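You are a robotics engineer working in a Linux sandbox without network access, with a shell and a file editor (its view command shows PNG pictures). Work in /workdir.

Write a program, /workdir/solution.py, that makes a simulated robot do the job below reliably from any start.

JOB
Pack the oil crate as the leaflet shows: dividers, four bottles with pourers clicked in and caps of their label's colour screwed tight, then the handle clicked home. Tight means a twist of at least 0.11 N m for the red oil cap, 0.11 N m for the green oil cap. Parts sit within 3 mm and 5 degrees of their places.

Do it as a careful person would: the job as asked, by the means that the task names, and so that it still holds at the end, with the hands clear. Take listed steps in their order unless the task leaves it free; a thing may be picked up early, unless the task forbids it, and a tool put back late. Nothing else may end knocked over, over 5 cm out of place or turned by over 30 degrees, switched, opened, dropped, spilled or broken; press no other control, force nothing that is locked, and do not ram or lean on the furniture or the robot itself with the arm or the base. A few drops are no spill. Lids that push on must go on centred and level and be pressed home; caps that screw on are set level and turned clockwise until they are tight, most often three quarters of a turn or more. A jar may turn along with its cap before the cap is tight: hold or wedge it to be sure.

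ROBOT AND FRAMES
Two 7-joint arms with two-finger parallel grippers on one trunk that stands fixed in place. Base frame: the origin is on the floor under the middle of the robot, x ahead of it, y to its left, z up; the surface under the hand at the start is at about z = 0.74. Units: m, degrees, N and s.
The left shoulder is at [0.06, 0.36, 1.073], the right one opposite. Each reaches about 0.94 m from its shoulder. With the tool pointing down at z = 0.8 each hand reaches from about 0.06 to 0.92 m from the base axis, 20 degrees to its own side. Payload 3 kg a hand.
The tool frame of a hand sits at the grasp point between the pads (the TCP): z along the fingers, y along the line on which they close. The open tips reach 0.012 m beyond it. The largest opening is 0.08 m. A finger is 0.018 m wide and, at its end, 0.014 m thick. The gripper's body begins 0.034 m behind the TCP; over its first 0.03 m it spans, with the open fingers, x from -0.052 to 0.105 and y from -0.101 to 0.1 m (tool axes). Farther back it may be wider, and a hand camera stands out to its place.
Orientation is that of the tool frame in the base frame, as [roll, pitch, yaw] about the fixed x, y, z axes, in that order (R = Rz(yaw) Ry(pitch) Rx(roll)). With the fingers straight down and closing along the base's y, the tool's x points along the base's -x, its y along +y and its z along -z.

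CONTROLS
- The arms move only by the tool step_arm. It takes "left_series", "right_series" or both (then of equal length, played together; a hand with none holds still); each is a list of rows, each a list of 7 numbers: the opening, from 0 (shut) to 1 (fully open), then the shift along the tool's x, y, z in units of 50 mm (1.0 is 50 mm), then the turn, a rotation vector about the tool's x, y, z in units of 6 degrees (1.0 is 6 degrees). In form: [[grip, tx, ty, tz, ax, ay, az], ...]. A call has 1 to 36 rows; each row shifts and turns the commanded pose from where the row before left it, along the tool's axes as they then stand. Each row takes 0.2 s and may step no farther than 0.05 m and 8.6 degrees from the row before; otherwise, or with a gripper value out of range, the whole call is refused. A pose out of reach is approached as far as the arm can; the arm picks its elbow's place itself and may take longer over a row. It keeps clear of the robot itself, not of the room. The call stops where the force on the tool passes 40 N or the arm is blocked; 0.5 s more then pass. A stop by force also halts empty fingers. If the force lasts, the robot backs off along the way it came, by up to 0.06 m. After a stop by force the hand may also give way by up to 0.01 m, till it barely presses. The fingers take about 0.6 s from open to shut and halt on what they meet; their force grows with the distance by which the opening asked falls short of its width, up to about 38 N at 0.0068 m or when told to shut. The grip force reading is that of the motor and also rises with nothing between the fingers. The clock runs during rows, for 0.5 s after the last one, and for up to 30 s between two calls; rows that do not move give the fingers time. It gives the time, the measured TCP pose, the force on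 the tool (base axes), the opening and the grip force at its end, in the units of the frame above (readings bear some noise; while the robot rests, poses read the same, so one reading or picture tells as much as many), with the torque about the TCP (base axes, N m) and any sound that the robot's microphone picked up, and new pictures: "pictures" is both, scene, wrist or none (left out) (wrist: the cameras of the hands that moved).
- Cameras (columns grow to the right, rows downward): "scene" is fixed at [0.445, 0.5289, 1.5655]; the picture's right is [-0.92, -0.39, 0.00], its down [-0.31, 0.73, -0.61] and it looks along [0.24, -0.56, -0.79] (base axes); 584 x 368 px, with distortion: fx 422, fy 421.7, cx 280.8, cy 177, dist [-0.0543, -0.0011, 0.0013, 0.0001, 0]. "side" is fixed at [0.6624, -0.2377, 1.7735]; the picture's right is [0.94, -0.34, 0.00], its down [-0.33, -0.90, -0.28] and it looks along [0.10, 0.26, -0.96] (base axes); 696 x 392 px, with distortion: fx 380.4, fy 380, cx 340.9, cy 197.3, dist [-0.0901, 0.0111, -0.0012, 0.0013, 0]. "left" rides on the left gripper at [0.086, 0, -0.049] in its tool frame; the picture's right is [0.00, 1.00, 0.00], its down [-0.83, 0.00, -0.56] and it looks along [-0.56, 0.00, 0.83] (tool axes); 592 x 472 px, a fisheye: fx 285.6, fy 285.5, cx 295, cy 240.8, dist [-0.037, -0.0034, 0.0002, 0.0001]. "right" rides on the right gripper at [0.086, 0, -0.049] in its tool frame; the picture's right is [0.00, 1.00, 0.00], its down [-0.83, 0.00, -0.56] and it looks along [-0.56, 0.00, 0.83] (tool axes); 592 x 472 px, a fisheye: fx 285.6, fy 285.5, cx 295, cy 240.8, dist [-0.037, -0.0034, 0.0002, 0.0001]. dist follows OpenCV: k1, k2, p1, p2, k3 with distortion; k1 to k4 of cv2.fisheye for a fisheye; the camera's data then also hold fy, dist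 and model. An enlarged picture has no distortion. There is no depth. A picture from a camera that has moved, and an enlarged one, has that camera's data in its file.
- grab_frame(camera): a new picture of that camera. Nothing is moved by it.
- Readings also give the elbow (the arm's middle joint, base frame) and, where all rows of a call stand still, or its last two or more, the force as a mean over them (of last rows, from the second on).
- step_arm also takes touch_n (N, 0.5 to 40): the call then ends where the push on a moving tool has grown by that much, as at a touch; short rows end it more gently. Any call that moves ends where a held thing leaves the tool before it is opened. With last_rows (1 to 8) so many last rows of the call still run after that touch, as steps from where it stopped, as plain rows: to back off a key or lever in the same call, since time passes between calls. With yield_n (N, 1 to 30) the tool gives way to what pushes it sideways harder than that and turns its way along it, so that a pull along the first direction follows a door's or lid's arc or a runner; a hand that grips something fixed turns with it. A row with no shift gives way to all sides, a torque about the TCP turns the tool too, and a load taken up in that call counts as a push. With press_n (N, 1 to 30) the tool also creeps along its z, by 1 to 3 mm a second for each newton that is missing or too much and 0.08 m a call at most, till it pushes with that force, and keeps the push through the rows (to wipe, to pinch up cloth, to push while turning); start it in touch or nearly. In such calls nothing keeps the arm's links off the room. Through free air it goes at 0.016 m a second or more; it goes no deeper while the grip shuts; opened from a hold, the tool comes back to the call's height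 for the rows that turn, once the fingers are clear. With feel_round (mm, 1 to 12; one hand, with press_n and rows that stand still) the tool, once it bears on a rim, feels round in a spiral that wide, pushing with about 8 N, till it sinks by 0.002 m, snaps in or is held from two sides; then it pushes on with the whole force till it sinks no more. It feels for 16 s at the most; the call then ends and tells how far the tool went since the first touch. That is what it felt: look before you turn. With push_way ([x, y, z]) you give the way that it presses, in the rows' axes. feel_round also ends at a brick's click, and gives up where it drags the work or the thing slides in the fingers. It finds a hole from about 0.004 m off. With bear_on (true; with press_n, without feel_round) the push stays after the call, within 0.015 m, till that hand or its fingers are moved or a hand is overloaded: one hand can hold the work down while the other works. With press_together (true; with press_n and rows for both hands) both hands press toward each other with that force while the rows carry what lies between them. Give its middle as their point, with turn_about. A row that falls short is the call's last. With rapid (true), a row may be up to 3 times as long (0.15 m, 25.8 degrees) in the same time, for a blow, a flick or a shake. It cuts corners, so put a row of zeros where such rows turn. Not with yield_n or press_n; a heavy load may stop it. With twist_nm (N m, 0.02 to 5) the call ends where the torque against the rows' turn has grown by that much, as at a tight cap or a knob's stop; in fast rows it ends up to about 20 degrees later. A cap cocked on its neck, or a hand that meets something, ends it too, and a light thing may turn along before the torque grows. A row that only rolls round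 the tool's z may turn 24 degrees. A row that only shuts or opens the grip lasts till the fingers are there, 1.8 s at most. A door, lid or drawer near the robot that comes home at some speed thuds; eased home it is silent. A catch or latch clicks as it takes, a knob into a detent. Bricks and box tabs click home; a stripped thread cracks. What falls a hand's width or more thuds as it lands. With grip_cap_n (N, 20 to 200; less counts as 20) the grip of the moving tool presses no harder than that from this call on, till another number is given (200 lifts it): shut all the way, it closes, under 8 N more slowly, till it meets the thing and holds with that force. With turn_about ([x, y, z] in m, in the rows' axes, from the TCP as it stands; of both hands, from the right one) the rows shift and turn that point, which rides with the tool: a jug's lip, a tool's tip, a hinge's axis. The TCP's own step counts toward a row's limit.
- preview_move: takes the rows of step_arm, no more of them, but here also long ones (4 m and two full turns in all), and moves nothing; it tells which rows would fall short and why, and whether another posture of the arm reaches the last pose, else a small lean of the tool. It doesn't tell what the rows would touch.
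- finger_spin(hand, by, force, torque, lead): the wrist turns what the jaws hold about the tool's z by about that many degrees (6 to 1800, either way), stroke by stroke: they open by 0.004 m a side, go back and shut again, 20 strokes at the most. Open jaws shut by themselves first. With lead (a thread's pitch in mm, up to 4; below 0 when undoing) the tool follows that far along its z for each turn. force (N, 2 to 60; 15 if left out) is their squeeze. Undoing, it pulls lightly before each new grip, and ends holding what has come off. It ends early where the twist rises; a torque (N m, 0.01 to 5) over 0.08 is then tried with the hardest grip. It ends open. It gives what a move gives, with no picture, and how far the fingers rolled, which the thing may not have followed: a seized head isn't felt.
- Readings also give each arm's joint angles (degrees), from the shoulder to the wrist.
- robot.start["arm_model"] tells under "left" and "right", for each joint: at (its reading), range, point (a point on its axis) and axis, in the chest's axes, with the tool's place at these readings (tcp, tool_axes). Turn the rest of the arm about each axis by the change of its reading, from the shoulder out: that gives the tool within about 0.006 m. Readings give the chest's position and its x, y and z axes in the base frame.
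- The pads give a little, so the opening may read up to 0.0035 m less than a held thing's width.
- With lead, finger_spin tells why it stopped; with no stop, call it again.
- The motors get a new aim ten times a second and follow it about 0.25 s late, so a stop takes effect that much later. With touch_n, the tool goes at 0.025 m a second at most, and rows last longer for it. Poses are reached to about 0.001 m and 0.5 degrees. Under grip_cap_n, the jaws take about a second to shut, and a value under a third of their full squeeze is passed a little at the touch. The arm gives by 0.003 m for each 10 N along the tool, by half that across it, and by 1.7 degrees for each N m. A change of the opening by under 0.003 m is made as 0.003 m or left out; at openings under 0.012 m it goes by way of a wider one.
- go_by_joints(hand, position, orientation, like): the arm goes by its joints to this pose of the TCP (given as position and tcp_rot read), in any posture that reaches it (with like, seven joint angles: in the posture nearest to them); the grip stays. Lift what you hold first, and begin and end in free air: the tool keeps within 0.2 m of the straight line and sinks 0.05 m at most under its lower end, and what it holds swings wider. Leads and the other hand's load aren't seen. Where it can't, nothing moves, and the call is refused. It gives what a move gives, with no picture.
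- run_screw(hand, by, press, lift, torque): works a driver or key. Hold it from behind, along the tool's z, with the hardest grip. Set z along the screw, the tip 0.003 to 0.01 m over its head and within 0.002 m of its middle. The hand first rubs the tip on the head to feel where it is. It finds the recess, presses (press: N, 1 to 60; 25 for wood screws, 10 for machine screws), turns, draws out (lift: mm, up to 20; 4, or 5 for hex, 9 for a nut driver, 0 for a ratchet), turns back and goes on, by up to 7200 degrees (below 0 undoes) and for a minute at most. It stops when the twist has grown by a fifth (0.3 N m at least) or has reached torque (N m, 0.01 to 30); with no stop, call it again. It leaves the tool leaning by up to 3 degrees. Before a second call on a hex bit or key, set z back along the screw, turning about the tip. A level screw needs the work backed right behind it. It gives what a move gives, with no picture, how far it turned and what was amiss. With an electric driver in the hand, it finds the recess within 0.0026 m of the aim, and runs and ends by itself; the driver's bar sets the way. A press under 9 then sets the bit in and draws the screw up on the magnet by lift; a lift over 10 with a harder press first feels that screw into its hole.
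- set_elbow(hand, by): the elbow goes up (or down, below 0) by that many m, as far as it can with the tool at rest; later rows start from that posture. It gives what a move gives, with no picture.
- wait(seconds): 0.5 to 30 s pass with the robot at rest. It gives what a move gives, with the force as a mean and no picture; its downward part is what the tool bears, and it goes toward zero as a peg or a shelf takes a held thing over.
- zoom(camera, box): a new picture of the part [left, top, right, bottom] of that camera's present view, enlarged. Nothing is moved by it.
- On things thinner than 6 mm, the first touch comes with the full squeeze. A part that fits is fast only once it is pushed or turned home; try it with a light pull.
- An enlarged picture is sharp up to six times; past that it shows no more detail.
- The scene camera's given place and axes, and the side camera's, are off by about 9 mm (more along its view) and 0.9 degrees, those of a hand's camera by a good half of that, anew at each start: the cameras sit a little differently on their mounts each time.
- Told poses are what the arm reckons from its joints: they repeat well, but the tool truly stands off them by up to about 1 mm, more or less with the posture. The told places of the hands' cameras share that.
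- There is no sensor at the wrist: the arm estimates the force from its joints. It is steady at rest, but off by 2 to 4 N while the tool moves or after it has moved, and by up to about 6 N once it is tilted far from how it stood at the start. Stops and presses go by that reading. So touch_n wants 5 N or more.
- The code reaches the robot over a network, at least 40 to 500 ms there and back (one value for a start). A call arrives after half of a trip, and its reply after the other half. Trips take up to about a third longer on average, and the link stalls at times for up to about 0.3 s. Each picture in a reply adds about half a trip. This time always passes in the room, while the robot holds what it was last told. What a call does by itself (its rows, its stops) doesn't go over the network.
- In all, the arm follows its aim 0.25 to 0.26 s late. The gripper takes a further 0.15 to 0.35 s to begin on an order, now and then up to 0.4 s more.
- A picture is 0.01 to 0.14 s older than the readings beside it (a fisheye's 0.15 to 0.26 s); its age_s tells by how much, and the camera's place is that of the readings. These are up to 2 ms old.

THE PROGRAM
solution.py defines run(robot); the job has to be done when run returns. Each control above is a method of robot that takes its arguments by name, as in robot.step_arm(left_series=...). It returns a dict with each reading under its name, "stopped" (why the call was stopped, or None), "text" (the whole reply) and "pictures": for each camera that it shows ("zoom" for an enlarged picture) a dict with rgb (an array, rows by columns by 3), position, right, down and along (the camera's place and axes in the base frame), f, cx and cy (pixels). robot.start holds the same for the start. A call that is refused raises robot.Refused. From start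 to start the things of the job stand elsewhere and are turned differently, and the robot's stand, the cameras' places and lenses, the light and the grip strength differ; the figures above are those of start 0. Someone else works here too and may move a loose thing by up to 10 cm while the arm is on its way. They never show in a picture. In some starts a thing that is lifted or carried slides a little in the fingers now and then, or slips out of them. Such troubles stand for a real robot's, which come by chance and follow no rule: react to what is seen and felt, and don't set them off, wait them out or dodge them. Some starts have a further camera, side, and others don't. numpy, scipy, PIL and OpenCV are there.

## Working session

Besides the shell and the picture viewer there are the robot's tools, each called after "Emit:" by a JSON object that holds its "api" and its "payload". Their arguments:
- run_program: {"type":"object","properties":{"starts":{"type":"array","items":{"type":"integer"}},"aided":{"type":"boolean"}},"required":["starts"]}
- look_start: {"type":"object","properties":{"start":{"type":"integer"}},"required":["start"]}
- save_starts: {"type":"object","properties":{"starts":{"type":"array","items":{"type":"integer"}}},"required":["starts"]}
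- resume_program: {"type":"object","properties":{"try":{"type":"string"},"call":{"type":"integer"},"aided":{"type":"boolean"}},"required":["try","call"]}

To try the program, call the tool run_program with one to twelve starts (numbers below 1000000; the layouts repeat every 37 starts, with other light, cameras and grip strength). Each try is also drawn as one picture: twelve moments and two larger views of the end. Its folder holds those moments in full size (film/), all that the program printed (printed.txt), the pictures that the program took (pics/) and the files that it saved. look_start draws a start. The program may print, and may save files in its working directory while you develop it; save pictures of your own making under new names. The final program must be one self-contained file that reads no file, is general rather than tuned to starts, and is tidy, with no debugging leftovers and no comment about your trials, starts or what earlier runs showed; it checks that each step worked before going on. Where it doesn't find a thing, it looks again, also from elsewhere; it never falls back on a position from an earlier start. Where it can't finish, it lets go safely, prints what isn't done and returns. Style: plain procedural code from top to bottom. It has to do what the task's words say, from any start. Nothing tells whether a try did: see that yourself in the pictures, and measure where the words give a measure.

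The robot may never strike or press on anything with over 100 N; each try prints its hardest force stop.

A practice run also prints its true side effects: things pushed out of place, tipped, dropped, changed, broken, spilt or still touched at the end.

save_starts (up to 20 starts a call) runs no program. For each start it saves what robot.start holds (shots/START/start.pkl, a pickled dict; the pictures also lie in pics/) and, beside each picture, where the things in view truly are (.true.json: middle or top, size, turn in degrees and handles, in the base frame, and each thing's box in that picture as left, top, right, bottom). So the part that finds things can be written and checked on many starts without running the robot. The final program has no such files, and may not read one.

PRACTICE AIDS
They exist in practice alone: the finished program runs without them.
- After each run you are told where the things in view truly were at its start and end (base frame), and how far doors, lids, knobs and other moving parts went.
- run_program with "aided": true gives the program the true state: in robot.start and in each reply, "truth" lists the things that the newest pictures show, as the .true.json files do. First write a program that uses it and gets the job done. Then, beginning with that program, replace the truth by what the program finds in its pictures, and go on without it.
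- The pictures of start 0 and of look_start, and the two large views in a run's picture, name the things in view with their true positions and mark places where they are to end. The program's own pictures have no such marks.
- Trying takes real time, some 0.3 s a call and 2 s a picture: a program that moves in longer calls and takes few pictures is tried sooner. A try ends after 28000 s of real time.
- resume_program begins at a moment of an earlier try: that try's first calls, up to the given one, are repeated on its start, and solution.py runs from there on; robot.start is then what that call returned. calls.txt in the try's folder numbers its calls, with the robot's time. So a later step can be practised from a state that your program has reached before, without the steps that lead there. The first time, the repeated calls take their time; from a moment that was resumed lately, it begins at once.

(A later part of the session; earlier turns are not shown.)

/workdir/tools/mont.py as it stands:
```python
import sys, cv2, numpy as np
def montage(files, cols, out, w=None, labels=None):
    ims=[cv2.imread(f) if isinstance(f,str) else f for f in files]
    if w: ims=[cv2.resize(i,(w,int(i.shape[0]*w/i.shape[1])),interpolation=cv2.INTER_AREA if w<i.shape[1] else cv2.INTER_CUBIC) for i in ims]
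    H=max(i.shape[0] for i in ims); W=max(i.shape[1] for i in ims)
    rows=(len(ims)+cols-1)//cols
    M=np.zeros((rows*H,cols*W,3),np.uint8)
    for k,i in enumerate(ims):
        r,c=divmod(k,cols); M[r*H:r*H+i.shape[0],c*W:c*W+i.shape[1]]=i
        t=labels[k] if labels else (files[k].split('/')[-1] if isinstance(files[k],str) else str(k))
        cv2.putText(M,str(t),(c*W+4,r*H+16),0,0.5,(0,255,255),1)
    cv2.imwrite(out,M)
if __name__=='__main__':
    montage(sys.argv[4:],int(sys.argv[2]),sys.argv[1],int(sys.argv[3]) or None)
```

```bash
cd /workdir && cat src/f_arm.py src/h_look.py
```

```text
# ---------------------------------------------------------------- moving the arms

HOME = {"left": (0.45, 0.45, 1.08), "right": (0.45, -0.45, 1.08)}
USUAL_POSTURE = [0, -25, 0, 144, 0, 62, 0]
SIDE = {"left": 1, "right": -1}
OTHER = {"left": "right", "right": "left"}
FINGERS_DOWN = frame(turn=(0, 180, 0))
FULL_OPENING = 0.08


class Trouble(Exception):
    """A step went wrong; a fresh look at the table may show how to go on."""


def tool_of(hand):
    pose = frame(world.reading[hand + "_position"])
    pose[:3, :3] = Rotation.from_euler("xyz", world.reading[hand + "_tcp_rot"], degrees=True).as_matrix()
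    return pose


def width_of(hand):
    return world.reading[hand + "_gripper_width"]


def held_by(hand):
    return next((thing for thing in world.things if thing.holder == hand), None)


def call(control, **arguments):
    """Uses one of the robot's controls, keeps its readings, and notices when a held thing is gone."""
    reply = getattr(world.robot, control)(**arguments)
    world.reading.update(reply)
    for hand in HANDS:
        moved = hand + "_series" in arguments or arguments.get("hand") == hand
        if moved and (reply["stopped"] or "press_n" in arguments or control != "step_arm"):
            world.aim[hand] = tool_of(hand)
    for hand in HANDS:
        thing = held_by(hand)
        if thing:
            relocate(thing, tool_of(hand) @ thing.grip)
            if width_of(hand) < 0.5 * world.held_width[hand]:
                thing.holder = None
                if thing is not world.crate:
                    forget(thing)
                raise Trouble(f"the {thing.kind} slipped out of the {hand} hand")
    return reply


def tool_pose(place, yaw, lean=(0, 0, 0)):
    """At yaw 0 the fingers close along y with the camera toward the robot; lean is a level rotation vector."""
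    return frame(place, lean) @ upright(0, 0, 0, yaw) @ FINGERS_DOWN


def middle_yaw(hand, place):
    """The yaw at which the wrist's last joint is in the middle of its range."""
    return bearing(place - SHOULDER[hand]) - 45 * SIDE[hand]


def angles_of(hand, pose):
    lean, middle = turn_between(-UP, pose[:3, 2]), middle_yaw(hand, pose[:3, 3])
    return middle + wrap(yaw_of(frame(turn=-lean) @ pose @ FINGERS_DOWN) - middle), lean


def spare_reach(hand, pose):
    """How much farther from the shoulder the wrist could be."""
    along = pose[:3, 2]
    flange = pose[:3, 3] - 0.207 * along - SHOULDER[hand]
    return 0.719 - np.hypot(flange @ along, np.linalg.norm(np.cross(flange, along)) - 0.088)


def from_shoulders(places):
    """Level distances from the left shoulder and from the right."""
    return np.array([np.linalg.norm(places[..., :2] - SHOULDER[hand][:2], axis=-1) for hand in HANDS])


def steps_between(hand, start, goal, stride):
    (yaw, lean), (last_yaw, last_lean) = angles_of(hand, start), angles_of(hand, goal)
    way = goal[:3, 3] - start[:3, 3]
    count = int(max(np.linalg.norm(way) / stride, (abs(last_yaw - yaw) + np.linalg.norm(last_lean - lean)) / 8)) + 1
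    return [tool_pose(start[:3, 3] + part * way, yaw + part * (last_yaw - yaw), lean + part * (last_lean - lean))
            for part in np.arange(1, count + 1) / count]


def still(hand, count):
    return [[world.opening[hand] / FULL_OPENING, 0, 0, 0, 0, 0, 0]] * count


def turning(hand, step, count):
    """Rows that each roll the tool by so many degrees, clockwise as it looks along its fingers."""
    return [[world.opening[hand] / FULL_OPENING, 0, 0, 0, 0, 0, step / 6]] * count


def rows_along(hand, poses):
    steps = [inverse(last) @ pose for last, pose in zip([world.aim[hand]] + poses, poses)]
    return [[float(value) for value in (world.opening[hand] / FULL_OPENING, *step[:3, 3] / 0.05, *turn_of(step) / 6)]
            for step in steps]


def poses_through(hand, goals, stride):
    """Steps that lead from the present aim through the poses, with a pause at each corner."""
    poses = []
    for goal in goals:
        poses += poses[-1:] + steps_between(hand, poses[-1] if poses else world.aim[hand], goal, stride)
    return poses


def rows_through(hand, goals, stride=0.04):
    return rows_along(hand, poses_through(hand, goals, stride))


def play(series, pictures="none", **options):
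    """Plays rows for one hand or both; returns the last reply."""
    count = max(map(len, series.values()))
    for first in range(0, count, 36):
        parts = {hand: (rows + still(hand, count))[:count][first:first + 36] for hand, rows in series.items()}
        for hand, rows in parts.items():
            for row in np.array(rows):
                world.aim[hand] = world.aim[hand] @ frame(0.05 * row[1:4], 6 * row[4:])
        reply = call("step_arm", **{hand + "_series": rows for hand, rows in parts.items()}, **options,
                     pictures=pictures if first + 36 >= count else "none")
        if reply["stopped"] and not options:
            raise Trouble(f"the arm was stopped: {reply['stopped']}")
        if reply["stopped"]:
            break
    return reply


def is_at(hand, goal, place_within, turn_within):
    miss = inverse(tool_of(hand)) @ goal
    return abs(miss[:3, 3]).max() < place_within and abs(turn_of(miss)).max() < turn_within


def move(hand, *goals, stride=0.04, pictures="none"):
    """Moves through the poses and makes sure that the last one is reached.

    Rows are relative, so the aim kept here is drawn halfway toward the reading each time, lest it drift.
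    """
    for _ in range(3):
        reply = play({hand: rows_through(hand, goals, stride) + still(hand, 2 * (pictures != "none"))}, pictures)
        if not goals or is_at(hand, goals[-1], 0.0025, 1.2):
            drift = inverse(world.aim[hand]) @ tool_of(hand)
            world.aim[hand] = world.aim[hand] @ frame(drift[:3, 3] / 2, turn_of(drift) / 2)
            return reply
        world.aim[hand], goals = tool_of(hand), goals[-1:]
    raise Trouble(f"the {hand} arm doesn't reach its aim")


def move_exactly(hand, goal):
    for _ in range(4):
        move(hand, goal)
        if is_at(hand, goal, 0.0006, 0.35):
            break


def can_reach(hand, *goals):
    poses = poses_through(hand, goals, 0.04)
    rows = rows_along(hand, poses[::-(len(poses) // 36 + 1)][::-1])
    return "short" not in world.robot.preview_move(**{hand + "_series": rows})["text"]


def feel(hand, by, force):
    """Moves slowly till something is touched; tells whether it was."""
    return bool(play({hand: rows_through(hand, [shifted(world.aim[hand], by)], 0.004)}, touch_n=force)["stopped"])


def lift(hand, height):
    play({hand: rows_through(hand, [shifted(world.aim[hand], height * UP)], 0.02)})


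def is_held_up(hand):
    return tool_of(hand)[2, 3] - world.aim[hand][2, 3] > 0.0016


def wiggle(hand):
    """Slides the tool round in a small level spiral and back to its middle."""
    spiral = [shifted(world.aim[hand], 0.000125 * k * heading(40 * k)) for k in (*range(4, 25), 12, 0)]
    play({hand: rows_along(hand, spiral)})


def set_opening(hand, opening):
    world.opening[hand] = min(opening, FULL_OPENING)
    play({hand: still(hand, 1)})


def view_from(hand, picture):
    return make_view(hand, picture, world.reading[hand + "_position"], width_of(hand))


def look(hand, *goals):
    """Moves through the poses, if any, and takes a picture at rest."""
    return view_from(hand, move(hand, *goals, pictures="wrist")["pictures"][hand])


def enlarge(view, points):
    """A new, enlarged picture of these points from where the view was taken."""
    spots, size = project(view, points), vec(*view.image.shape[1::-1])
    half = np.clip(np.ptp(spots, axis=0).max() / 2 + 12, 140, 200)
    middle = np.clip((spots.min(0) + spots.max(0)) / 2, half, size - half)
    box = [int(value) for value in (*(middle - half), *(middle + half))]
    return view_from(view.hand, call("zoom", camera=view.hand, box=box)["pictures"]["zoom"])


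# ---------------------------------------------------------------- keeping track of things

# Poses of the right hand for looking over the table (x, y, yaw, lean); the left hand mirrors them.
SURVEY = [(0.66, -0.34, -75, (0, 0, 0)), (0.60, -0.32, 0, (0, 15, 0)), (0.80, -0.32, 0, (0, -12, 0)),
          (0.70, -0.28, 80, (15, 0, 0)), (0.76, -0.32, 170, (0, 0, 0))]

# How far a held thing is searched for, and how far it is likely to have slid: shifts and turns in the tool's axes.
# A held divider is seen only edge-on, which tells too little.
GRIP_RANGES = {"bottle": (0, 0, 0.003, 3, 8, 6), "pourer": (0.003, 0, 0.002, 0, 12, 0), "cap": (0.003, 0, 0, 0, 10, 0),
               "handle": (0.006, 0, 0, 8, 5, 0), "pinch": (0.006, 0, 0.003, 8, 10, 0)}
GRIP_SPREADS = {"bottle": (0.001, 0.0003, 0.001, 1, 2, 3), "pourer": (0.001, 0.0003, 0.001, 1, 3, 0),
                "cap": (0.001, 0.0003, 0.0002, 1, 3, 0), "handle": (0.002, 0.0003, 0.001, 4, 2, 0.5),
                "pinch": (0.003, 0.0005, 0.002, 3, 4, 1)}


def survey(attempt):
    """Pictures of the table from both hands; each further attempt takes them from other places."""
    aside = 0.06 * heading(137 * attempt) * (attempt > 0)
    views = []
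    for x, y, yaw, lean in SURVEY:
        goals = {"right": tool_pose(vec(x, y, 1.03) + aside, yaw, lean),
                 "left": tool_pose(vec(x, -0.14 - y, 1.03) + aside, -yaw, vec(*lean) * (-1, 1, 1))}
        series = {hand: rows_through(hand, [within_reach(hand, goals[hand])], 0.045) + still(hand, 2) for hand in HANDS}
        pictures = play(series, "wrist")["pictures"]
        views += [view_from(hand, pictures[hand]) for hand in HANDS]
    return views


def parent_of(seat):
    return seat.below.part if seat.below else world.crate


def seat_pose(seat):
    return parent_of(seat).pose @ seat.pose


def cloud_in(seat):
    return apply(seat_pose(seat), SHAPES[seat.kind].cloud)


def open_seats():
    """The seats of the present step that still need work."""
    seats = [seat for seat in world.seats if not seat.done]
    return [seat for seat in seats if seat.stage == seats[0].stage]


def loose_things():
    return [thing for thing in world.things if thing is not world.crate and not thing.seat]


def relocate(thing, pose):
    """Notes a thing's new pose, and that of all that is packed in it."""
    change = pose @ inverse(thing.pose)
    for other in world.things:
        if other.seat and parent_of(other.seat) is thing:
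            relocate(other, change @ other.pose)
    thing.pose = pose


def forget(thing):
    world.things.remove(thing)
    if thing.seat:
        thing.seat.part = None


def put_on_level(thing):
    """Sets the height of a loose thing by the surface on which it rests."""
    points = cloud_of(thing)
    lowest = points[:, 2].min()
    gap = level_at(points[points[:, 2] < lowest + 0.002].mean(0)) - lowest
    if abs(gap) < (0.008 if is_round(thing) else 0.004):
        relocate(thing, shifted(thing.pose, gap * UP))


def locate(thing, views, shift, turn, rise, least=FAIR_FIT):
    """Measures a resting thing anew close to where it was; tells whether it is there."""
    pose, quality = fit_resting(thing, views, shift, turn, rise)
    if quality < CLEAR_FIT[family(thing)] and not thing.seat:
        wider = fit_resting(thing, views, 2.5 * shift, 2.5 * turn, rise)
        pose, quality = max((pose, quality + 0.03), wider, key=lambda fit: fit[1])
    if quality > least[family(thing)]:
        relocate(thing, pose)
    return quality > least[family(thing)]


def check_crate(view):
    if not locate(world.crate, [view], 0.006, 4, 0.001):
        raise Trouble("the crate isn't where it was")


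def measure_grip(thing, views, sort=None):
    """Measures how a thing sits in the fingers; tells whether it was seen."""
    sort, before = sort or family(thing), thing.grip
    ranges, spreads = vec(*GRIP_RANGES[sort]), vec(*GRIP_SPREADS[sort])

    def fit_from(slip):
        thing.grip = slip @ before
        grip, quality, count = fit_pose(thing, views, ranges, spreads, np.eye(4))
        return quality * min(1, count / 20), grip

    quality, grip = fit_from(np.eye(4))
    if quality < max(0.56, CLEAR_FIT[family(thing)]):
        ranges[2], spreads[[0, 2]] = 0.003, 0.002
        asides = [0] if ranges[0] else span(0.005, 0.005)
        slips = [frame((aside, 0, sunk), (0, pitch, 0))
                 for aside, sunk, pitch in grid(asides, 0.005 + span(0.01, 0.005), span(14, 14))]
        quality, grip = max([(quality + 0.1, grip), *map(fit_from, slips)], key=lambda fit: fit[0])
    thing.grip = grip if quality > 0.45 else before
    thing.pose = tool_of(thing.holder) @ thing.grip
    return quality > 0.45


def calibrate(views):
    """Finds out how the hand cameras sit and see, and finds the crate on the way."""
    own = {hand: [view for view in views if view.hand == hand] for hand in HANDS}
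    for hand in HANDS:
        calibrate_on_fingers(hand, own[hand])
        measure_wood(hand, own[hand])
    if find_missing(views, "crate"):
        world.crate = world.things[0]
        for hand in HANDS:
            calibrate_on_crate(hand, own[hand])


def find_crate_again(views):
    """Looks for a crate that has been moved, with all that is in it; tells whether it was found."""
    crate, things = world.crate, world.things
    world.things = [thing for thing in things if thing.holder]
    found = find_missing(views, "crate")
    world.things = things
    if found:
        turn = wrap(yaw_of(found[0].pose) - yaw_of(crate.pose), 180)
        relocate(crate, upright(*found[0].pose[:3, 3], yaw_of(crate.pose) + turn))
    return bool(found) and locate(crate, nearest_views(crate, views, 4), 0.004, 3, 0.002)


def has_strayed(hand, limit=60):
    """Tells of an empty arm whether its elbow has wandered far from the usual posture, in which it reads truest."""
    return abs(world.reading[hand + "_joint angles"][2]) > limit and not held_by(hand)


def send_home(hand):
    move(hand, *route(hand, tool_pose(HOME[hand], 0)))
    if has_strayed(hand, 25):
        with suppress(world.robot.Refused):
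            call("go_by_joints", hand=hand, position=list(HOME[hand]), orientation=[180, 0, 180], like=USUAL_POSTURE)


def make_way_for(hand):
    for either in HANDS:
        if has_strayed(either) or either in world.busy - {hand}:
            send_home(either)
    world.busy = {hand}


def inspect(thing, earlier_views=()):
    """Looks closely, from two sides, at how a thing rests near its place."""
    place = middle_of(thing)
    hand = "left" if place[1] > -0.05 else "right"
    make_way_for(hand)
    world.opening[hand] = FULL_OPENING
    views = []
    for turn in (-50, 50):
        poses = [within_reach(hand, tool_pose(place + rise * UP, middle_yaw(hand, place) + turn))
                 for rise in np.arange(0.06, 0.25, 0.02)]
        ratings = [rate(hand, pose, FULL_OPENING, obstacles()) for pose in poses]
        pose = next((pose for pose, (cost, blockers) in zip(poses, ratings) if cost < 2 and not blockers), poses[-1])
        views.append(look(hand, *route(hand, pose)))
    forget(thing)
    known, area = len(world.things), area_around(place, 0.06 + SHAPES[thing.kind].high[2] / 2)
    if is_round(thing):
        find_missing(views, thing.kind, area)
    else:
        views += earlier_views
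        as_before = thing, fit_freely(thing, nearest_views(thing, views, 5))
        accept([as_before, *fallen_fits(views, thing.kind, area)], GOOD_FIT)
    if len(world.things) == known:
        raise Trouble(f"the {thing.kind} can't be made out")
    put_on_level(world.things[known])


def find_in_seat(seat, views):
    """Looks whether a missing part has dropped into this seat."""
    thing, fits = Thing(seat.kind, None, seat=seat), []
    for height in (0, 0.005, 0.01, 0.015):
        thing.pose = shifted(seat_pose(seat), height * UP)
        fits.append(fit_resting(thing, nearest_views(thing, views, 4), 0.002, 2, 0.003))
    thing.pose, quality = max(fits, key=lambda fit: fit[1])
    if quality > GOOD_FIT[family(thing)]:
        seat.part = thing
        world.things.append(thing)


def tell_dividers_apart(views):
    """Settles which way up the standing dividers are; where their slots hardly show, as the open seats want them."""
    dividers = [thing for thing in loose_things() if thing.kind == "divider" and slant_of(thing.pose) < 20]
    wanted = {tilt_of(seat.pose) > 90 for seat in world.seats if seat.kind == "divider" and not seat.part}
    fits = []
    for divider in dividers:
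        fits.append([])
        for pose in (divider.pose, turned_in_place("divider", divider.pose, (180, 0, 0))):
            divider.pose = pose
            fits[-1].append(fit_resting(divider, nearest_views(divider, views, 8), 0, 0))

    def merit(choice):
        return sum(quality for _, quality in choice) + 0.05 * len(wanted & {tilt_of(pose) > 90 for pose, _ in choice})

    for divider, (pose, _) in zip(dividers, max(product(*fits), key=merit)):
        divider.pose = pose


def take_stock(views):
    """Brings the list of things up to date; returns the kinds that are still missing."""
    world.trays = find_trays(views, cells_of(AREA)) or world.trays
    if not (locate(world.crate, nearest_views(world.crate, views, 4), 0.008, 8, 0.002) or find_crate_again(views)):
        return ["crate"]
    unsure = []
    for thing in world.things:
        if thing is not world.crate and not (thing.seat and thing.seat.done):
            least = FAIR_FIT if thing.seat else CLEAR_FIT
            if not locate(thing, nearest_views(thing, views, 4), 0.008, 8, 0.002, least):
                unsure.append(thing)
    for thing in unsure:
        forget(thing)
    for seat in open_seats():
        if not seat.part and missing_count(seat.kind):
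            find_in_seat(seat, views)
    for kind in COUNTS:
        find_missing(views, kind, hints=[thing.pose for thing in unsure if thing.kind == kind])
    tell_dividers_apart(views)
    for thing in world.things:
        if not thing.seat:
            put_on_level(thing)
    return [kind for kind in COUNTS if missing_count(kind)]


def look_over_table():
    for hand in HANDS:
        world.opening[hand] = FULL_OPENING
        lift(hand, max(0, 1.03 - tool_of(hand)[2, 3]))
    for hand in filter(has_strayed, HANDS):
        send_home(hand)
    world.busy = set(HANDS)
    for attempt in range(4):
        views = survey(attempt)
        if not world.crate:
            calibrate(views)
        missing = take_stock(views) if world.crate else ["crate"]
        if not missing:
            break
    else:
        raise Trouble("can't find: " + ", ".join(missing))
    if not world.stands:
        world.stands = [(thing.pose.copy(), *STANDS[thing.kind]) for thing in world.things if thing.kind in STANDS]
    map_table(views)
    for thing in list(world.things):
        leans = not is_round(thing) and slant_of(thing.pose) > (12 if thing.kind == "divider" else 0.1)
        if not thing.seat and (is_toppled(thing) or leans):
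            inspect(thing, views)
```

```bash
cd /workdir && cat src/g_plan.py
```

```text
# ---------------------------------------------------------------- choosing grips and ways

# For each family: how wide it is between the pads, and how much wider the fingers open around it.
GRIP_WIDTH = {"crate": 0.0088, "divider": 0.005, "bottle": 0.026, "pourer": 0.013, "cap": 0.032, "handle": 0.013}
GRIP_PLAY = {"crate": 0.016, "divider": 0.018, "bottle": 0.016, "pourer": 0.014, "cap": 0.016, "handle": 0.016}
RELEASE_PLAY = 0.008

# Where along its axis a toppled thing is held, and how wide it is there.
TOPPLED_GRIP = {"pourer": (0.0105, 0.0225), "cap": (0.015, 0.032)}

STEEPEST_LEAN = 55
FINGERTIP = 0.012


def hand_boxes(opening):
    """Low and high corners of the boxes that make up the half of a hand on its +y side."""
    half = opening / 2
    return np.array([[(-0.0095, half, -0.008), (0.0095, half + 0.0145, FINGERTIP)],
                     [(-0.012, half + 0.004, -0.034), (0.012, half + 0.026, -0.008)],
                     [(-0.026, 0, -0.105), (0.026, 0.103, -0.034)],
                     [(-0.053, 0, -0.09), (0.106, 0.017, -0.034)],
                     [(-0.05, 0, -0.2), (0.05, 0.105, -0.105)]])


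def hand_points(opening, step):
    half = np.vstack([grid(*[np.linspace(a, b, int((b - a) / step) + 2) for a, b in box.T])
                      for box in hand_boxes(opening)])
    return np.vstack([half, half * (1, -1, 1)])


HAND_CORNERS = hand_points(0.04, 1)


def obstacles(*ignored):
    """Points of all that stands around, and the thing to which each belongs."""
    things = [thing for thing in world.things
              if not (thing.holder or thing in ignored or thing.seat and world.crate.holder)]
    clouds = [world.fixtures] + [cloud_of(thing) for thing in things]
    return np.vstack(clouds), np.repeat(np.array([None] + things), [len(cloud) for cloud in clouds])


def is_toppled(thing):
    """Tells of a small part whether it lies; one hand can stand it up."""
    return is_round(thing) and tilt_of(thing.pose) > 20


def has_fallen(thing):
    """Tells of a big part whether it lies; it takes both hands to bring it upright."""
    return not is_round(thing) and slant_of(thing.pose) > 20


def can_park(thing):
    return thing is not None and not thing.seat and family(thing) in ("bottle", "pourer", "cap")


def gaps_to_hand(local, opening):
    """Distances from the hand of points that are given in the tool's axes."""
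    boxes, local = hand_boxes(opening)[:, :, None], np.c_[local[:, 0], abs(local[:, 1]), local[:, 2]]
    return np.linalg.norm(np.maximum(boxes[:, 0] - local, local - boxes[:, 1]).clip(0), axis=2).min(0)


def off_middle(hand, tool):
    return abs(angles_of(hand, tool)[0] - middle_yaw(hand, tool[:3, 3]))


def rate(hand, tool, opening, around):
    """The cost of a tool pose, and the loose things that would have to make way for it."""
    spare, twist = spare_reach(hand, tool), off_middle(hand, tool)
    if spare < 0.004 or twist > 150 or SIDE[hand] * tool[1, 3] < -0.25 or tilt_of(tool) < 180 - STEEPEST_LEAN:
        return np.inf, set()
    corners = apply(tool, HAND_CORNERS)
    if (corners[:, 2] - level_at(corners)).min() < 0.0005:
        return np.inf, set()
    points, owners = around
    local = apply(inverse(tool), points)
    near = (abs(local[:, :2]).max(1) < 0.13) & (local[:, 2] < 0.03)
    gaps = gaps_to_hand(local[near], opening)
    blockers = set(filter(can_park, set(owners[near][gaps < 0.004])))
    gap = gaps[[owner not in blockers for owner in owners[near]] if blockers else ...].min(initial=1)
    if gap < 0.001:
        return np.inf, set()
    cost = ramp(gap, 0.016, 0.004) + 6 * ramp(gap, 0.004, 0.001) + ramp(spare, 0.02, 0.004) + 0.4 * (twist / 150) ** 2
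    return cost + 3 * len(blockers), blockers


def way_to_hold(hold, width, cost=0.0, lean=np.eye(4), rest=np.eye(4), slack=0.003):
    """The tool's pose in a thing's axes; the thing may follow a lean of the tool, and may be put down at a slant."""
    return SimpleNamespace(hold=hold, width=width, cost=cost, lean=lean, rest=rest, slack=slack)


def toppled_holds(thing):
    """Holds from the side of the thing's top, each with the least slant at which it can then be put down."""
    (height, width), tilt = TOPPLED_GRIP[family(thing)], tilt_of(thing.pose)
    upward = thing.pose[2, :3]
    spins = [bearing(-upward)] if tilt < 170 else range(0, 360, 30)
    slants = sorted(turn[1] + more for turn, _, _ in RESTS[thing.kind] for more in range(0, 32, 2))
    rests = [resting(thing.kind, (0, slant, 0)) for slant in slants if slant < tilt - 20]
    ways = []
    for spin, pitch, yaw, beyond in grid(spins, span(54, 3), (0, 180), (0, 0.003, 0.006)):
        hold = frame((0, 0, height), (0, pitch - tilt, 0)) @ tool_pose((0, 0, beyond), yaw)
        rest = next((rest for rest in rests if apply(rest @ hold, HAND_CORNERS)[:, 2].min() > 0.002), None)
        if rest is not None:
            spun = upright(0, 0, 0, spin)
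            steepest = max(abs(pitch), abs(pitch - tilt + tilt_of(rest)))
            cost = 0.15 * tilt_of(rest) + 0.02 * steepest + 50 * beyond
            ways.append(way_to_hold(spun @ hold, width, cost, rest=rest @ inverse(spun)))
    return ways


def rough_holds(thing):
    """Steeply leaning holds on a small part, which serve only to carry it, as it rests, to a place with more room."""
    middle, ways = apply(thing.pose, TOPPLED_GRIP[family(thing)][0] * UP), []
    rest = shifted(thing.pose, -vec(*middle[:2], cloud_of(thing)[:, 2].min()))
    for yaw, pitch, beyond in grid(range(0, 360, 15), span(48, 8), (0, 0.004, 0.008)):
        tool = tool_pose(middle, yaw) @ frame(turn=(0, pitch, 0)) @ frame((0, 0, -beyond))
        width = np.ptp(cloud_of(thing) @ tool[:3, 1])
        askew = abs(np.sin(2 * np.arccos(np.clip(thing.pose[:3, 2] @ tool[:3, 1], -1, 1))))
        cost = 0.03 * abs(pitch) + 150 * beyond + 2 * askew
        ways.append(way_to_hold(inverse(thing.pose) @ tool, width, cost, rest=rest, slack=0.35 * width))
    return ways


def pinches(thing):
    """Holds across the width of a big part that lies, which leave its top free for the other hand."""
    if family(thing) == "divider":
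        sites = [(frame((along, 0, 0.028), (side, 0, 0)), 0.056) for side, along in grid((90, -90), (-0.046, 0.046))]
        beyonds, pitches, rolls = (0.006, 0.0105, 0.012), span(15, 15), span(18, 3)
    elif family(thing) == "bottle":
        sites = [(upright(0, 0, 0.05 + along, side) @ frame(turn=(0, 90, 0)), 0.058 if side % 90 else 0.046)
                 for side, along in grid(range(0, 360, 45), span(0.03, 0.015))]
        beyonds, pitches, rolls = (0, 0.006, 0.012), span(45, 15), [0]
    else:
        sites = [(frame((leg, 0, 0.08 + along), (side, 0, 0)) @ upright(0, 0, 0, 90), 0.0055)
                 for leg, side, along in grid((-0.06325, 0.06325), (90, -90), span(0.03, 0.015))]
        beyonds, pitches, rolls = (0, 0.005, 0.009), span(15, 15), [0]
    ways = []
    for (site, width), beyond, pitch, roll in product(sites, beyonds, pitches, rolls):
        turned = site @ frame(turn=(roll, pitch, 0))
        if abs((thing.pose @ turned)[2, 1]) < (0.08 if roll else 0.4) and tilt_of(thing.pose @ turned) < STEEPEST_LEAN:
            sunk, across = width * np.sin(np.radians(abs(roll))) / 2, width * np.cos(np.radians(roll))
            cost = 150 * beyond + 0.04 * abs(pitch) + 0.1 * abs(roll)
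            for yaw in (0, 180):
                hold = turned @ tool_pose((0, 0, beyond - sunk), yaw)
                ways.append(way_to_hold(hold, across, cost, slack=0.25 * width + 0.002))
    return ways


def divider_holds(thing):
    """Holds on the upper edge; a standing divider has play in its stand and follows a slight roll of the tool."""
    fallen, ways = has_fallen(thing), []
    edges, rolls = ((0, 180), [0]) if fallen else ([180 * (tilt_of(thing.pose) > 90)], span(14, 2))
    for edge, along, yaw, roll in grid(edges, (0, -0.016, 0.016, -0.028, 0.028), (0, 180), rolls):
        hold = frame((0, 0, 0.028), (edge, 0, 0)) @ tool_pose((along, 0, 0.019), yaw)
        lean = frame((0, 0, 0.041), (roll, 0, 0)) @ frame((0, 0, -0.041))
        if fallen or abs((thing.pose @ hold @ lean)[2, 1]) < np.sin(np.radians(7)):
            ways.append(way_to_hold(hold, GRIP_WIDTH["divider"], 60 * abs(along) + 0.3 * abs(roll), lean))
    return ways


def holds(thing):
    width = GRIP_WIDTH[family(thing)]
    if is_toppled(thing):
        return toppled_holds(thing)
    if family(thing) == "crate":
        return [way_to_hold(upright(0, 0, 0, side) @ tool_pose((0.0556, along, 0.058), yaw), width)
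                for side, along, yaw in grid(range(0, 360, 90), (-0.027, 0.027), (90, -90))]
    if family(thing) == "divider":
        return divider_holds(thing)
    if family(thing) == "handle":
        return [way_to_hold(tool_pose((0, 0, 0.15), yaw, (roll, 0, 0)), width, 0.15 * abs(roll))
                for yaw, roll in grid((0, 180), span(24, 3))]
    height = {"bottle": 0.121, "pourer": 0.0265, "cap": 0.027}[family(thing)]
    return [way_to_hold(tool_pose((0, 0, height + 0.00012 * abs(pitch)), yaw) @ frame(turn=(0, pitch, 0)),
                        width, 0.6 * abs(pitch))
            for yaw, pitch in grid(range(0, 360, 15), span(14, 7))]


def failures_near(hand, pick):
    """The cost of trying again what went wrong before."""
    return 3 * sum(hand == other and apart(pick, failed) < 0.02 and np.linalg.norm(turn_of(inverse(pick) @ failed)) < 25
                   for other, failed in world.failed_picks)


def reachable(hand, thing, ways):
    """Those of the ways that are open to this hand where the thing rests, cheapest first."""
    around, options = obstacles(thing), []
    for way in sorted(ways, key=lambda way: way.cost):
        if options and way.cost > min(option.cost for option in options) + 4:
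            break
        pick = thing.pose @ way.hold @ way.lean
        cost, blockers = rate(hand, pick, way.width + GRIP_PLAY[family(thing)], around)
        cost += failures_near(hand, pick)
        if cost < np.inf:
            options.append(amended(way, cost=way.cost + cost, hand=hand, thing=thing, pick=pick,
                                   blockers=blockers, passing=None))
    return sorted(options, key=lambda option: option.cost)


def hands_clear(pinch, way, leeway):
    """Tells whether both hands can hold one thing in these ways, and whether each can draw back from there."""
    points = hand_points(way.width + leeway, 0.012)
    between = inverse(pinch.hold) @ way.hold
    apart_by = [frame((0, 0, back)) @ between for back in (0, 0.03, 0.06)]
    apart_by += [between @ frame((0, 0, -back)) for back in (0.03, 0.06)]
    return all(gaps_to_hand(apply(pose, points), pinch.width + leeway).min() > 0.007 for pose in apart_by)


def meeting_pose(holds_of, most_twist):
    """The pose at which both hands can hold a thing, each leaning in from its own side; or None."""
    left, right = [holds_of[hand] for hand in HANDS]
    turn = Rotation.align_vectors([-UP, (0, -1, 0)], [left[:3, 2] + right[:3, 2], left[:3, 2] - right[:3, 2]])[0]
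    vee = frame(turn=turn.as_rotvec(degrees=True)) @ frame(-(left[:3, 3] + right[:3, 3]) / 2)
    for yaw in sorted(span(40, 20), key=abs):
        pose = upright(min(tray[0, 3] for tray in world.trays) - 0.06, 0, 1.02, yaw) @ vee
        if all(off_middle(hand, pose @ hold) < most_twist and spare_reach(hand, pose @ hold) > 0.02
               and tilt_of(pose @ hold) > 130 for hand, hold in holds_of.items()):
            return pose
    return None


def passed_on(hand, thing):
    """The ways in which this hand can get a fallen thing from the other one, which pinches it as it lies."""
    giver, options = OTHER[hand], []
    first_steps = reachable(giver, thing, pinches(thing))[:40]
    for way in [way for way in holds(thing) if way.cost < 2]:
        for most_twist, pinch in product((110, 135), first_steps):
            meeting = meeting_pose({giver: pinch.hold, hand: way.hold}, most_twist)
            if meeting is not None and hands_clear(pinch, way, GRIP_PLAY[family(thing)]):
                cost = 4 + pinch.cost + way.cost + 4 * (most_twist > 110)
                options.append(amended(way, cost=cost, hand=hand, thing=thing, pick=pinch.pick,
                                       blockers=pinch.blockers, passing=pinch, meeting=meeting))
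                break
    return options


def pick_options(hand, thing, ways_to_hold=holds):
    """The ways in which this hand can come to hold the thing, cheapest first."""
    options = reachable(hand, thing, ways_to_hold(thing))[:4 if is_round(thing) else 30]
    return sorted(options + (passed_on(hand, thing) if has_fallen(thing) else []), key=lambda option: option.cost)


def all_pick_options(thing, ways_to_hold=holds):
    options = [option for hand in HANDS for option in pick_options(hand, thing, ways_to_hold)]
    return sorted(options, key=lambda option: option.cost)


def turned_away(thing, pose):
    """The cost of laying a small part down with its top away from the robot, where it is hard to take again."""
    if not is_round(thing) or tilt_of(pose) < 45:
        return 0
    return abs(wrap(bearing(pose[:3, 2]) - bearing(-pose[:3, 3]))) / 30


def plan_move(options, targets, ignored=()):
    """The cheapest pick together with a way to put the thing at one of the target poses, or None."""
    best = None
    for option in options:
        hand, around = option.hand, obstacles(option.thing, *ignored)
        for target in targets:
            if best and option.cost >= best.cost:
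                break
            put = target @ option.rest @ option.hold
            cost, blockers = rate(hand, put, option.width + RELEASE_PLAY, around)
            cost += option.cost + abs(angles_of(hand, put)[0] - angles_of(hand, option.pick)[0]) / 900
            cost += turned_away(option.thing, target @ option.rest)
            if cost < (best.cost if best else np.inf):
                blockers |= option.blockers
                best = amended(option, cost=cost, blockers=blockers, target=target @ option.rest, put=put)
    return best


def turned_alike(pose, step):
    return [pose @ upright(0, 0, 0, yaw) for yaw in range(0, 360, step)]


def within_reach(hand, tool):
    toward = heading(bearing(SHOULDER[hand] - tool[:3, 3]))
    while spare_reach(hand, tool) < 0.004:
        tool = shifted(tool, 0.003 * toward)
    return tool


def route_down(hand, goal):
    """Poses that lead to a goal close by: level till over it, then down."""
    return [shifted(goal, max(0, world.aim[hand][2, 3] - goal[2, 3]) * UP), goal]


def skyline(points, spread):
    """A function that tells how far given points lie below the highest of these points within the spread."""
    origin = vec(AREA[0][0] - 0.3, AREA[1][0] - 0.3)
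    heights = np.full((260, 400), TRAY, np.float32)

    def cells(places):
        return tuple(np.clip(((places[:, :2] - origin) / 0.005).astype(int), 0, np.array(heights.shape) - 1).T)

    np.maximum.at(heights, cells(points), points[:, 2])
    heights = cv2.dilate(heights, cv2.getStructuringElement(cv2.MORPH_ELLIPSE, (2 * round(spread / 0.005) + 1,) * 2))
    return lambda places: heights[cells(places)] - places[:, 2]


def route(hand, goal):
    """Poses that lead to the goal: up, across above all that stands between, and down."""
    start, held, depth_of = world.aim[hand], held_by(hand), skyline(obstacles()[0], 0.02)
    body = hand_points(max(width_of(hand), world.opening[hand]), 0.015)
    if held:
        body = np.vstack([body, apply(held.grip, SHAPES[held.kind].cloud) + 0.012 * UP])
    top = max(start[2, 3], goal[2, 3])
    for pose in [start] + steps_between(hand, start, goal, 0.015):
        top = max(top, pose[2, 3] + 0.015 + depth_of(apply(pose, body)).max())
    corners = [shifted(pose, (top - pose[2, 3]) * UP) for pose in (start, goal) if top > pose[2, 3] + 0.001]
    return [within_reach(hand, corner) for corner in corners] + [goal]


def lying_flat(thing):
    """The pose of a fallen part once it has sunk flat on the table."""
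    sides = [thing.pose[:3, :3] @ heading(side) for side in range(90, 450, 90 if family(thing) == "bottle" else 180)]
    middle = middle_of(thing)
    pose = frame(middle, turn_between(max(sides, key=lambda side: side[2]), UP)) @ shifted(thing.pose, -middle)
    return shifted(pose, (TABLE - apply(pose, SHAPES[thing.kind].cloud)[:, 2].min()) * UP)


def slides(thing):
    """Straight ways along which a fallen part can slide to where it can be pinched, each with its cost and blockers."""
    points, owners = around = obstacles(thing)
    loose = np.array([can_park(owner) for owner in owners])
    depth_of, cloud, flat = skyline(points[~loose], 0.005), cloud_of(thing), Thing(thing.kind, lying_flat(thing))
    level_pinches = [pinch for pinch in pinches(flat) if tilt_of(flat.pose @ pinch.hold) > 179]
    for direction, length in grid(range(0, 360, 20), np.arange(0.02, 0.17, 0.02)):
        way = length * heading(direction)
        swept = [cloud + part * way for part in np.linspace(0, 1, 12)]
        snags = [(depth_of(places) > 0.006).sum() for places in swept]
        end = Thing(thing.kind, shifted(flat.pose, way + (level_at(middle_of(flat) + way) - TABLE) * UP))
        if room_at(cloud_of(end)).min() < 0.003 or depth_of(cloud_of(end)).max() > 0.006:
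            continue
        cost, blockers = min((rate(hand, end.pose @ pinch.hold, pinch.width + GRIP_PLAY[family(thing)], around)
                              for hand in HANDS for pinch in level_pinches), key=lambda rating: rating[0])
        met = set(owners[loose][cKDTree(np.vstack(swept)[:, :2]).query(points[loose, :2])[0] < 0.01])
        cost += 15 * length + 3 * len(met - blockers) + 100 * (max(snags) - snags[0]) / len(cloud)
        if cost < np.inf:
            yield SimpleNamespace(cost=cost, blockers=blockers | met, way=way, end=end, swept=np.vstack(swept))


def plan_slide(thing):
    """The cheapest way to slide a fallen part to open ground under shut fingers, or None."""
    around, best, middle = obstacles(thing), None, middle_of(thing)
    spots = middle + 0.6 * (cloud_of(thing)[::len(cloud_of(thing)) // 16] - middle)
    spots[:, 2] += skyline(cloud_of(thing), 0.01)(spots) + FINGERTIP
    for slide in sorted(slides(thing), key=lambda slide: slide.cost)[:6]:
        for hand, spot, yaw in product(HANDS, spots, range(0, 360, 30)):
            last = vec(*(spot + slide.way)[:2], cloud_of(slide.end)[:, 2].max() + FINGERTIP)
            tools = [tool_pose(place, yaw) for place in np.linspace(spot, last, 4)]
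            cost = slide.cost + 30 * np.linalg.norm((spot - middle)[:2]) + failures_near(hand, tools[0])
            blockers = slide.blockers
            for tool in tools:
                if cost < (best.cost if best else np.inf):
                    more, in_the_way = rate(hand, tool, 0, around)
                    cost, blockers = cost + more - 3 * len(in_the_way & blockers), blockers | in_the_way
            if cost < (best.cost if best else np.inf):
                best = amended(slide, cost=cost, blockers=blockers, hand=hand, thing=thing, width=0,
                               pick=tools[0], put=tools[-1], passing=None)
    return best
```

```bash
cd /workdir && ls view | head -80; ls start0 start0/pics; cat start0/pics/000_scene.true.json 2>/dev/null | head -c 1500
```

```text
18.png
a.png
b.png
chk059.png
chk059b.png
cl0.png
f.png
fz.png
maps0.png
maps1.png
sv0.png
t6.png
start0:
pics

start0/pics:
000_left.json
000_left.png
000_right.json
000_right.png
000_scene.json
000_scene.png
000_side.json
000_side.png
```

```bash
cd /workdir && cat dev/hook.py
```

```text
# ======== dev hook ========
import pickle,copy,time,traceback,base64
np.set_printoptions(linewidth=220,suppress=True,precision=2)
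DEV=SimpleNamespace(n=0,truth={},fits=[],stop=globals().get('STOP_STAGE',9),last=None,t0=time.process_time(),aided=False,events=[],qs=[])
KINDS={'oil gift crate':'crate','slotted divider':'divider','sesame oil bottle':'red bottle','perilla oil bottle':'green bottle','oil pourer':'pourer','red oil cap':'red cap','green oil cap':'green cap','crate handle':'handle'}
def log(*a):
    with open('log.txt','a') as f: print('%d %.0fs'%(DEV.n,world.reading.get('clock',0)),*a,file=f)
def extra(r): return [l[:110] for l in r['text'].split('\n') if not l.startswith(('clock','left_','right_','chest','left joints','right joints','left ','right ','stops so far'))]
def nearest_truth(kind,p):
    c=[t for t in (DEV.last or []) if KINDS.get(t['name'])==kind]
    return min(c,key=lambda t:np.linalg.norm(t['centre']-p)) if c else None
def err(thing):
    t=nearest_truth(thing.kind,middle_of(thing))
    if not t: return ''
    return 'err %s yaw %.1f tilt %.1f/%s'%(((middle_of(thing)-t['centre'])*1e3).round(1),0 if is_round(thing) else wrap(yaw_of(thing.pose)-t['yaw'],180),tilt_of(thing.pose),t['tilt'])
class Spy:
    def __init__(s,r): s.r=r;s.start=r.start;s.Refused=r.Refused
    def __getattr__(s,name):
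        def f(**k):
            r=getattr(s.r,name)(**k);DEV.n+=1
            if r.get('pictures'):
                for c,p in r['pictures'].items(): p['ref']=(int(p['rgb'][::7,::7].astype(int).sum()),c)
                if 'truth' in r and name!='zoom': DEV.last=r['truth']
            DEV.text=r.get('text','')
            if name!='preview_move':
                h='left' if 'left_series' in k or k.get('hand')=='left' else 'right'
                e=extra(r);o={a:b for a,b in k.items() if 'series' not in a and a not in('pictures','camera','box')}
                if (e or o) and h+'_position' in r: world.reading['clock']=r['clock'];log('   ',h[0],name if name!='step_arm' else '',o,r[h+'_position'],r[h+'_tcp_rot'],'F',r[h+'_wrist_force'],'w',r[h+'_gripper_width'],*(['T',r[h+'_torque']] if 'twist_nm' in k or name=='finger_spin' else []),[x.replace('the force on the tool changed by as much as was asked','TOUCH').split('; the commanded')[0] for x in e])
            return r
        return f
_make_view=make_view
def make_view(hand,picture,place,width):
    v=_make_view(hand,picture,place,width);v.ref=(picture.get('ref'),hand,list(place),width);return v
def snapshot(): return copy.deepcopy({k:(v if k!='things' else v) for k,v in vars(world).items() if k not in('robot','reading')})
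def plain(o,memo):
    if id(o) in memo: return memo[id(o)]
    if isinstance(o,(Thing,SimpleNamespace)):
        n=memo[id(o)]=SimpleNamespace();n.__dict__.update({k:plain(v,memo) for k,v in vars(o).items()});n.is_thing=isinstance(o,Thing);return n
    if isinstance(o,list): return [plain(x,memo) for x in o]
    if isinstance(o,dict): return {k:plain(v,memo) for k,v in o.items()}
    return o.copy() if isinstance(o,(np.ndarray,set)) else o
def unplain(o,memo):
    if id(o) in memo: return memo[id(o)]
    if isinstance(o,SimpleNamespace):
        n=memo[id(o)]=Thing(None,None) if o.is_thing else SimpleNamespace();n.__dict__.update({k:unplain(v,memo) for k,v in vars(o).items() if k!='is_thing'});return n
    if isinstance(o,list): return [unplain(x,memo) for x in o]
    if isinstance(o,dict): return {k:unplain(v,memo) for k,v in o.items()}
    return o
def state(light=False): return plain({k:v for k,v in vars(world).items() if k not in(('robot','reading','room','fixtures') if light else ('robot','reading'))},{})
_fit_pose=fit_pose
def fit_pose(thing,views,ranges,spreads,pivot=None):
    r=_fit_pose(thing,views,ranges,spreads,pivot);DEV.q=r[1:];DEV.qs.append(r[1:])
    if thing in world.things and len(views)<=2 and len(DEV.qs)<3:
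        with open('fits.pkl','ab') as f: pickle.dump(dict(n=DEV.n,world=state(True),i=world.things.index(thing),views=[v.ref for v in views],args=(ranges,spreads,pivot),result=r,truth=DEV.last),f)
    return r
_locate=locate
def locate(thing,views,*a,**k):
    p=thing.pose.copy();DEV.q=(0,0);DEV.qs=[];ok=_locate(thing,views,*a,**k)
    if len(views)<=2 or not ok: log('  locate',thing.kind,ok,'q %.2f n %d'%max(DEV.qs),'moved',((thing.pose[:3,3]-p[:3,3])*1e3).round(1),err(thing))
    return ok
_measure_grip=measure_grip
def measure_grip(thing,views,*a):
    g=thing.grip.copy();DEV.qs=[];ok=_measure_grip(thing,views,*a);c=thing.grip@inverse(g)
    log('  grip',thing.kind,ok,'q %.2f n %d'%DEV.qs[0],*(['wide %.2f'%max(DEV.qs[1:])[0]] if DEV.qs[1:] else []),'change',(c[:3,3]*1e3).round(1),turn_of(c).round(1),err(thing));return ok
_take=take
def take(plan):
    y,l=angles_of(plan.hand,plan.pick);y2,l2=angles_of(plan.hand,plan.put)
    log('TAKE',plan.hand,plan.thing.kind,plan.pick[:3,3].round(3).tolist(),'yaw %.0f lean %.0f'%(y,np.linalg.norm(l)),'->',getattr(plan,'seat',None) and 'seat' or 'table',plan.put[:3,3].round(3).tolist(),'yaw %.0f lean %.0f cost %.1f'%(y2,np.linalg.norm(l2),plan.cost))
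    _take(plan);log('  width',width_of(plan.hand),'J',plan.hand[0],world.reading[plan.hand+'_joint angles'])
_ease=ease_in
def ease_in(hand,goal,entry,within):
    DEV.w=[];ok=_ease(hand,goal,entry,within);log('  EASE',held_by(hand).kind,ok,'h %.1f'%(height_over(hand,goal)*1e3),'J',hand[0],world.reading[hand+'_joint angles'],'wiggles',DEV.w);return ok
_home=is_home
def is_home(hand,seat):
    ok=_home(hand,seat);c=nearest_truth('crate',middle_of(world.crate));log('  HOME',seat.kind,ok,((middle_of(seat.part)-apply(seat_pose(seat),SHAPES[seat.kind].middle))*1e3).round(1),c and (c['centre'][:2],c['yaw']));return ok
_wiggle=wiggle
def wiggle(hand):
    z=tool_of(hand)[2,3];_wiggle(hand);DEV.w.append('%.4f>%.1f'%(z,(z-tool_of(hand)[2,3])*1e3))
_inspect=inspect
def inspect(thing,*a):
    DEV.qs=[];_inspect(thing,*a);t=world.things[-1];log('INSPECT',t.kind,middle_of(t).round(3).tolist(),'q %.2f'%max(DEV.qs)[0],err(t))
_can=can_reach
def can_reach(hand,*g):
    r=_can(hand,*g)
    if not r: log('  cannot reach',DEV.text[:200])
    return r
_stock=take_stock
def take_stock(views):
    m=_stock(views);log('STOCK missing',m,[(t.kind,middle_of(t).round(3).tolist(),round(tilt_of(t.pose))) for t in world.things if not t.seat and (5<tilt_of(t.pose)<175+9*is_round(t) or abs(cloud_of(t)[:,2].min()-level_at(middle_of(t)))>.002)]);return m
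_Tinit=Trouble.__init__
DEV.troubles=0
def _ti(s,m): _Tinit(s,m);log('TROUBLE',m);DEV.troubles+=1
Trouble.__init__=_ti
class Stop(BaseException): pass
_work_on=work_on
def work_on(seats):
    pickle.dump(state(),open('state%04d.pkl'%DEV.n,'wb'));log('STATE stage',seats[0].stage,'cpu %.0f'%(time.process_time()-DEV.t0))
    if seats[0].stage>=DEV.stop or DEV.troubles>=globals().get('MAXT',9): raise Stop()
    _work_on(seats)
_begin=begin
def begin(robot):
    _begin(robot)
    if globals().get('RESUME'):
        DEV.n=RESUME[0];vars(world).update(unplain(pickle.loads(base64.b64decode(RESUME[1])),{}))
        world.failed_picks=getattr(world,'failed_picks',[])
        for x in world.seats: x.done=getattr(x,'done',bool(x.part))
        real=look_over_table;g=globals()
        def once(): g['look_over_table']=real
        if not globals().get('RELOOK'): g['look_over_table']=once
        else: world.aim={h:tool_of(h) for h in HANDS}
def verdict(robot):
    T={}
    for c in ('scene','side','left','right'):
        try: r=robot.grab_frame(camera=c)
        except Exception: continue
        for t in r.get('truth',[]): T[t['name'],tuple(t['centre'])]=t
    T=list(T.values());C=[t for t in T if t['name']=='oil gift crate']
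    if not C: return
    back=inverse(upright(*C[0]['centre'][:2],.74,C[0]['yaw']));out=[]
    Z={'divider':36,'bottle':72,'pourer':138.5,'cap':139,'handle':116}
    for t in T:
        k=KINDS.get(t['name'],t['name']);f=k.split()[-1]
        if f not in Z: continue
        p=apply(back,t['centre'])*1e3;e=np.r_[abs(p[:2])-(27.25 if f in('bottle','pourer','cap') else 0),p[2]-Z[f]]
        y=0 if f in('cap','pourer') else wrap(t['yaw']-C[0]['yaw'],90 if f=='divider' else 180)
        if abs(e).max()>2.4 or abs(y)>3.5 or 2.5<t['tilt']<177.5: out.append('%s %s y%.0f t%s'%(k,e.round(0),y,t['tilt']) if abs(e).max()<25 else k+' OUT')
    log('VERDICT',len(T),out);print('VERDICT',len(T),out if len(out)<5 else len(out))
_run=run
def run(robot):
    robot=Spy(robot);DEV.last=robot.start.get('truth')
    try: _run(robot)
    except Stop: pass
    except Exception: log(traceback.format_exc());print(traceback.format_exc()[-600:])
    if 'truth' in robot.start: verdict(robot)
_call=call
DEV.seen={}
def call(control,**k):
    r=_call(control,**k)
    if 'truth' in r and r.get('pictures') and control!='zoom':
        for t in world.things:
            x=nearest_truth(t.kind,middle_of(t))
            if x and not t.seat and 0.012<np.linalg.norm(x['centre']-middle_of(t))<.13 and DEV.seen.get(id(t))!=tuple(x['centre']) and (t.holder or not any(np.linalg.norm(x['centre']-middle_of(o))<.008 for o in world.things)):
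                DEV.seen[id(t)]=tuple(x['centre']);log('TRUTH',t.kind,t.holder,'off by',((x['centre']-middle_of(t))*1e3).round(),'tilt',x['tilt'])
    return r
_pass_on=pass_on
def pass_on(plan):
    log('PASS',plan.thing.kind,'by',plan.passing.hand,'w %.1f'%(width_of(plan.passing.hand)*1e3));_pass_on(plan)
_plan_slide=plan_slide
def plan_slide(thing):
    p=_plan_slide(thing);log('SLIDE',thing.kind,p and ((p.way*1e3).round(),round(float(p.cost),1),[b.kind for b in p.blockers]));return p
_drag=drag_crate
def drag_crate():
    p=world.crate.pose;r=_drag();log('DRAG',r,((world.crate.pose-p)[:2,3]*1e3).round(),'turn %.0f'%wrap(yaw_of(world.crate.pose)-yaw_of(p)));return r
```

View /workdir/start0/pics/000_side.png

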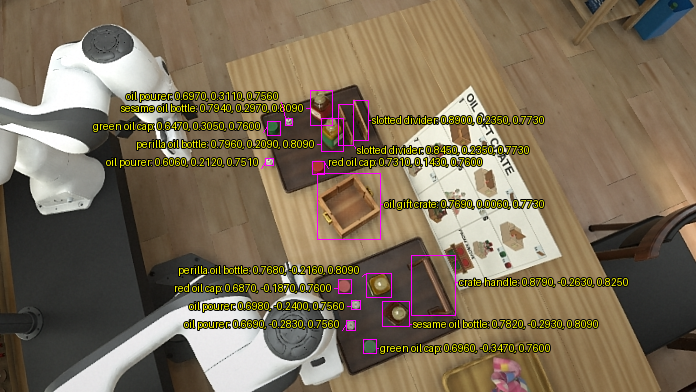

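```bash
cd /workdir && python tools/mont.py view/leaf.png 2 800 runs/059_start143/pics/{003_left,006_left}.png runs/059_start143/pics/{421,401}_zoom.png
```

```text
(no output)
```

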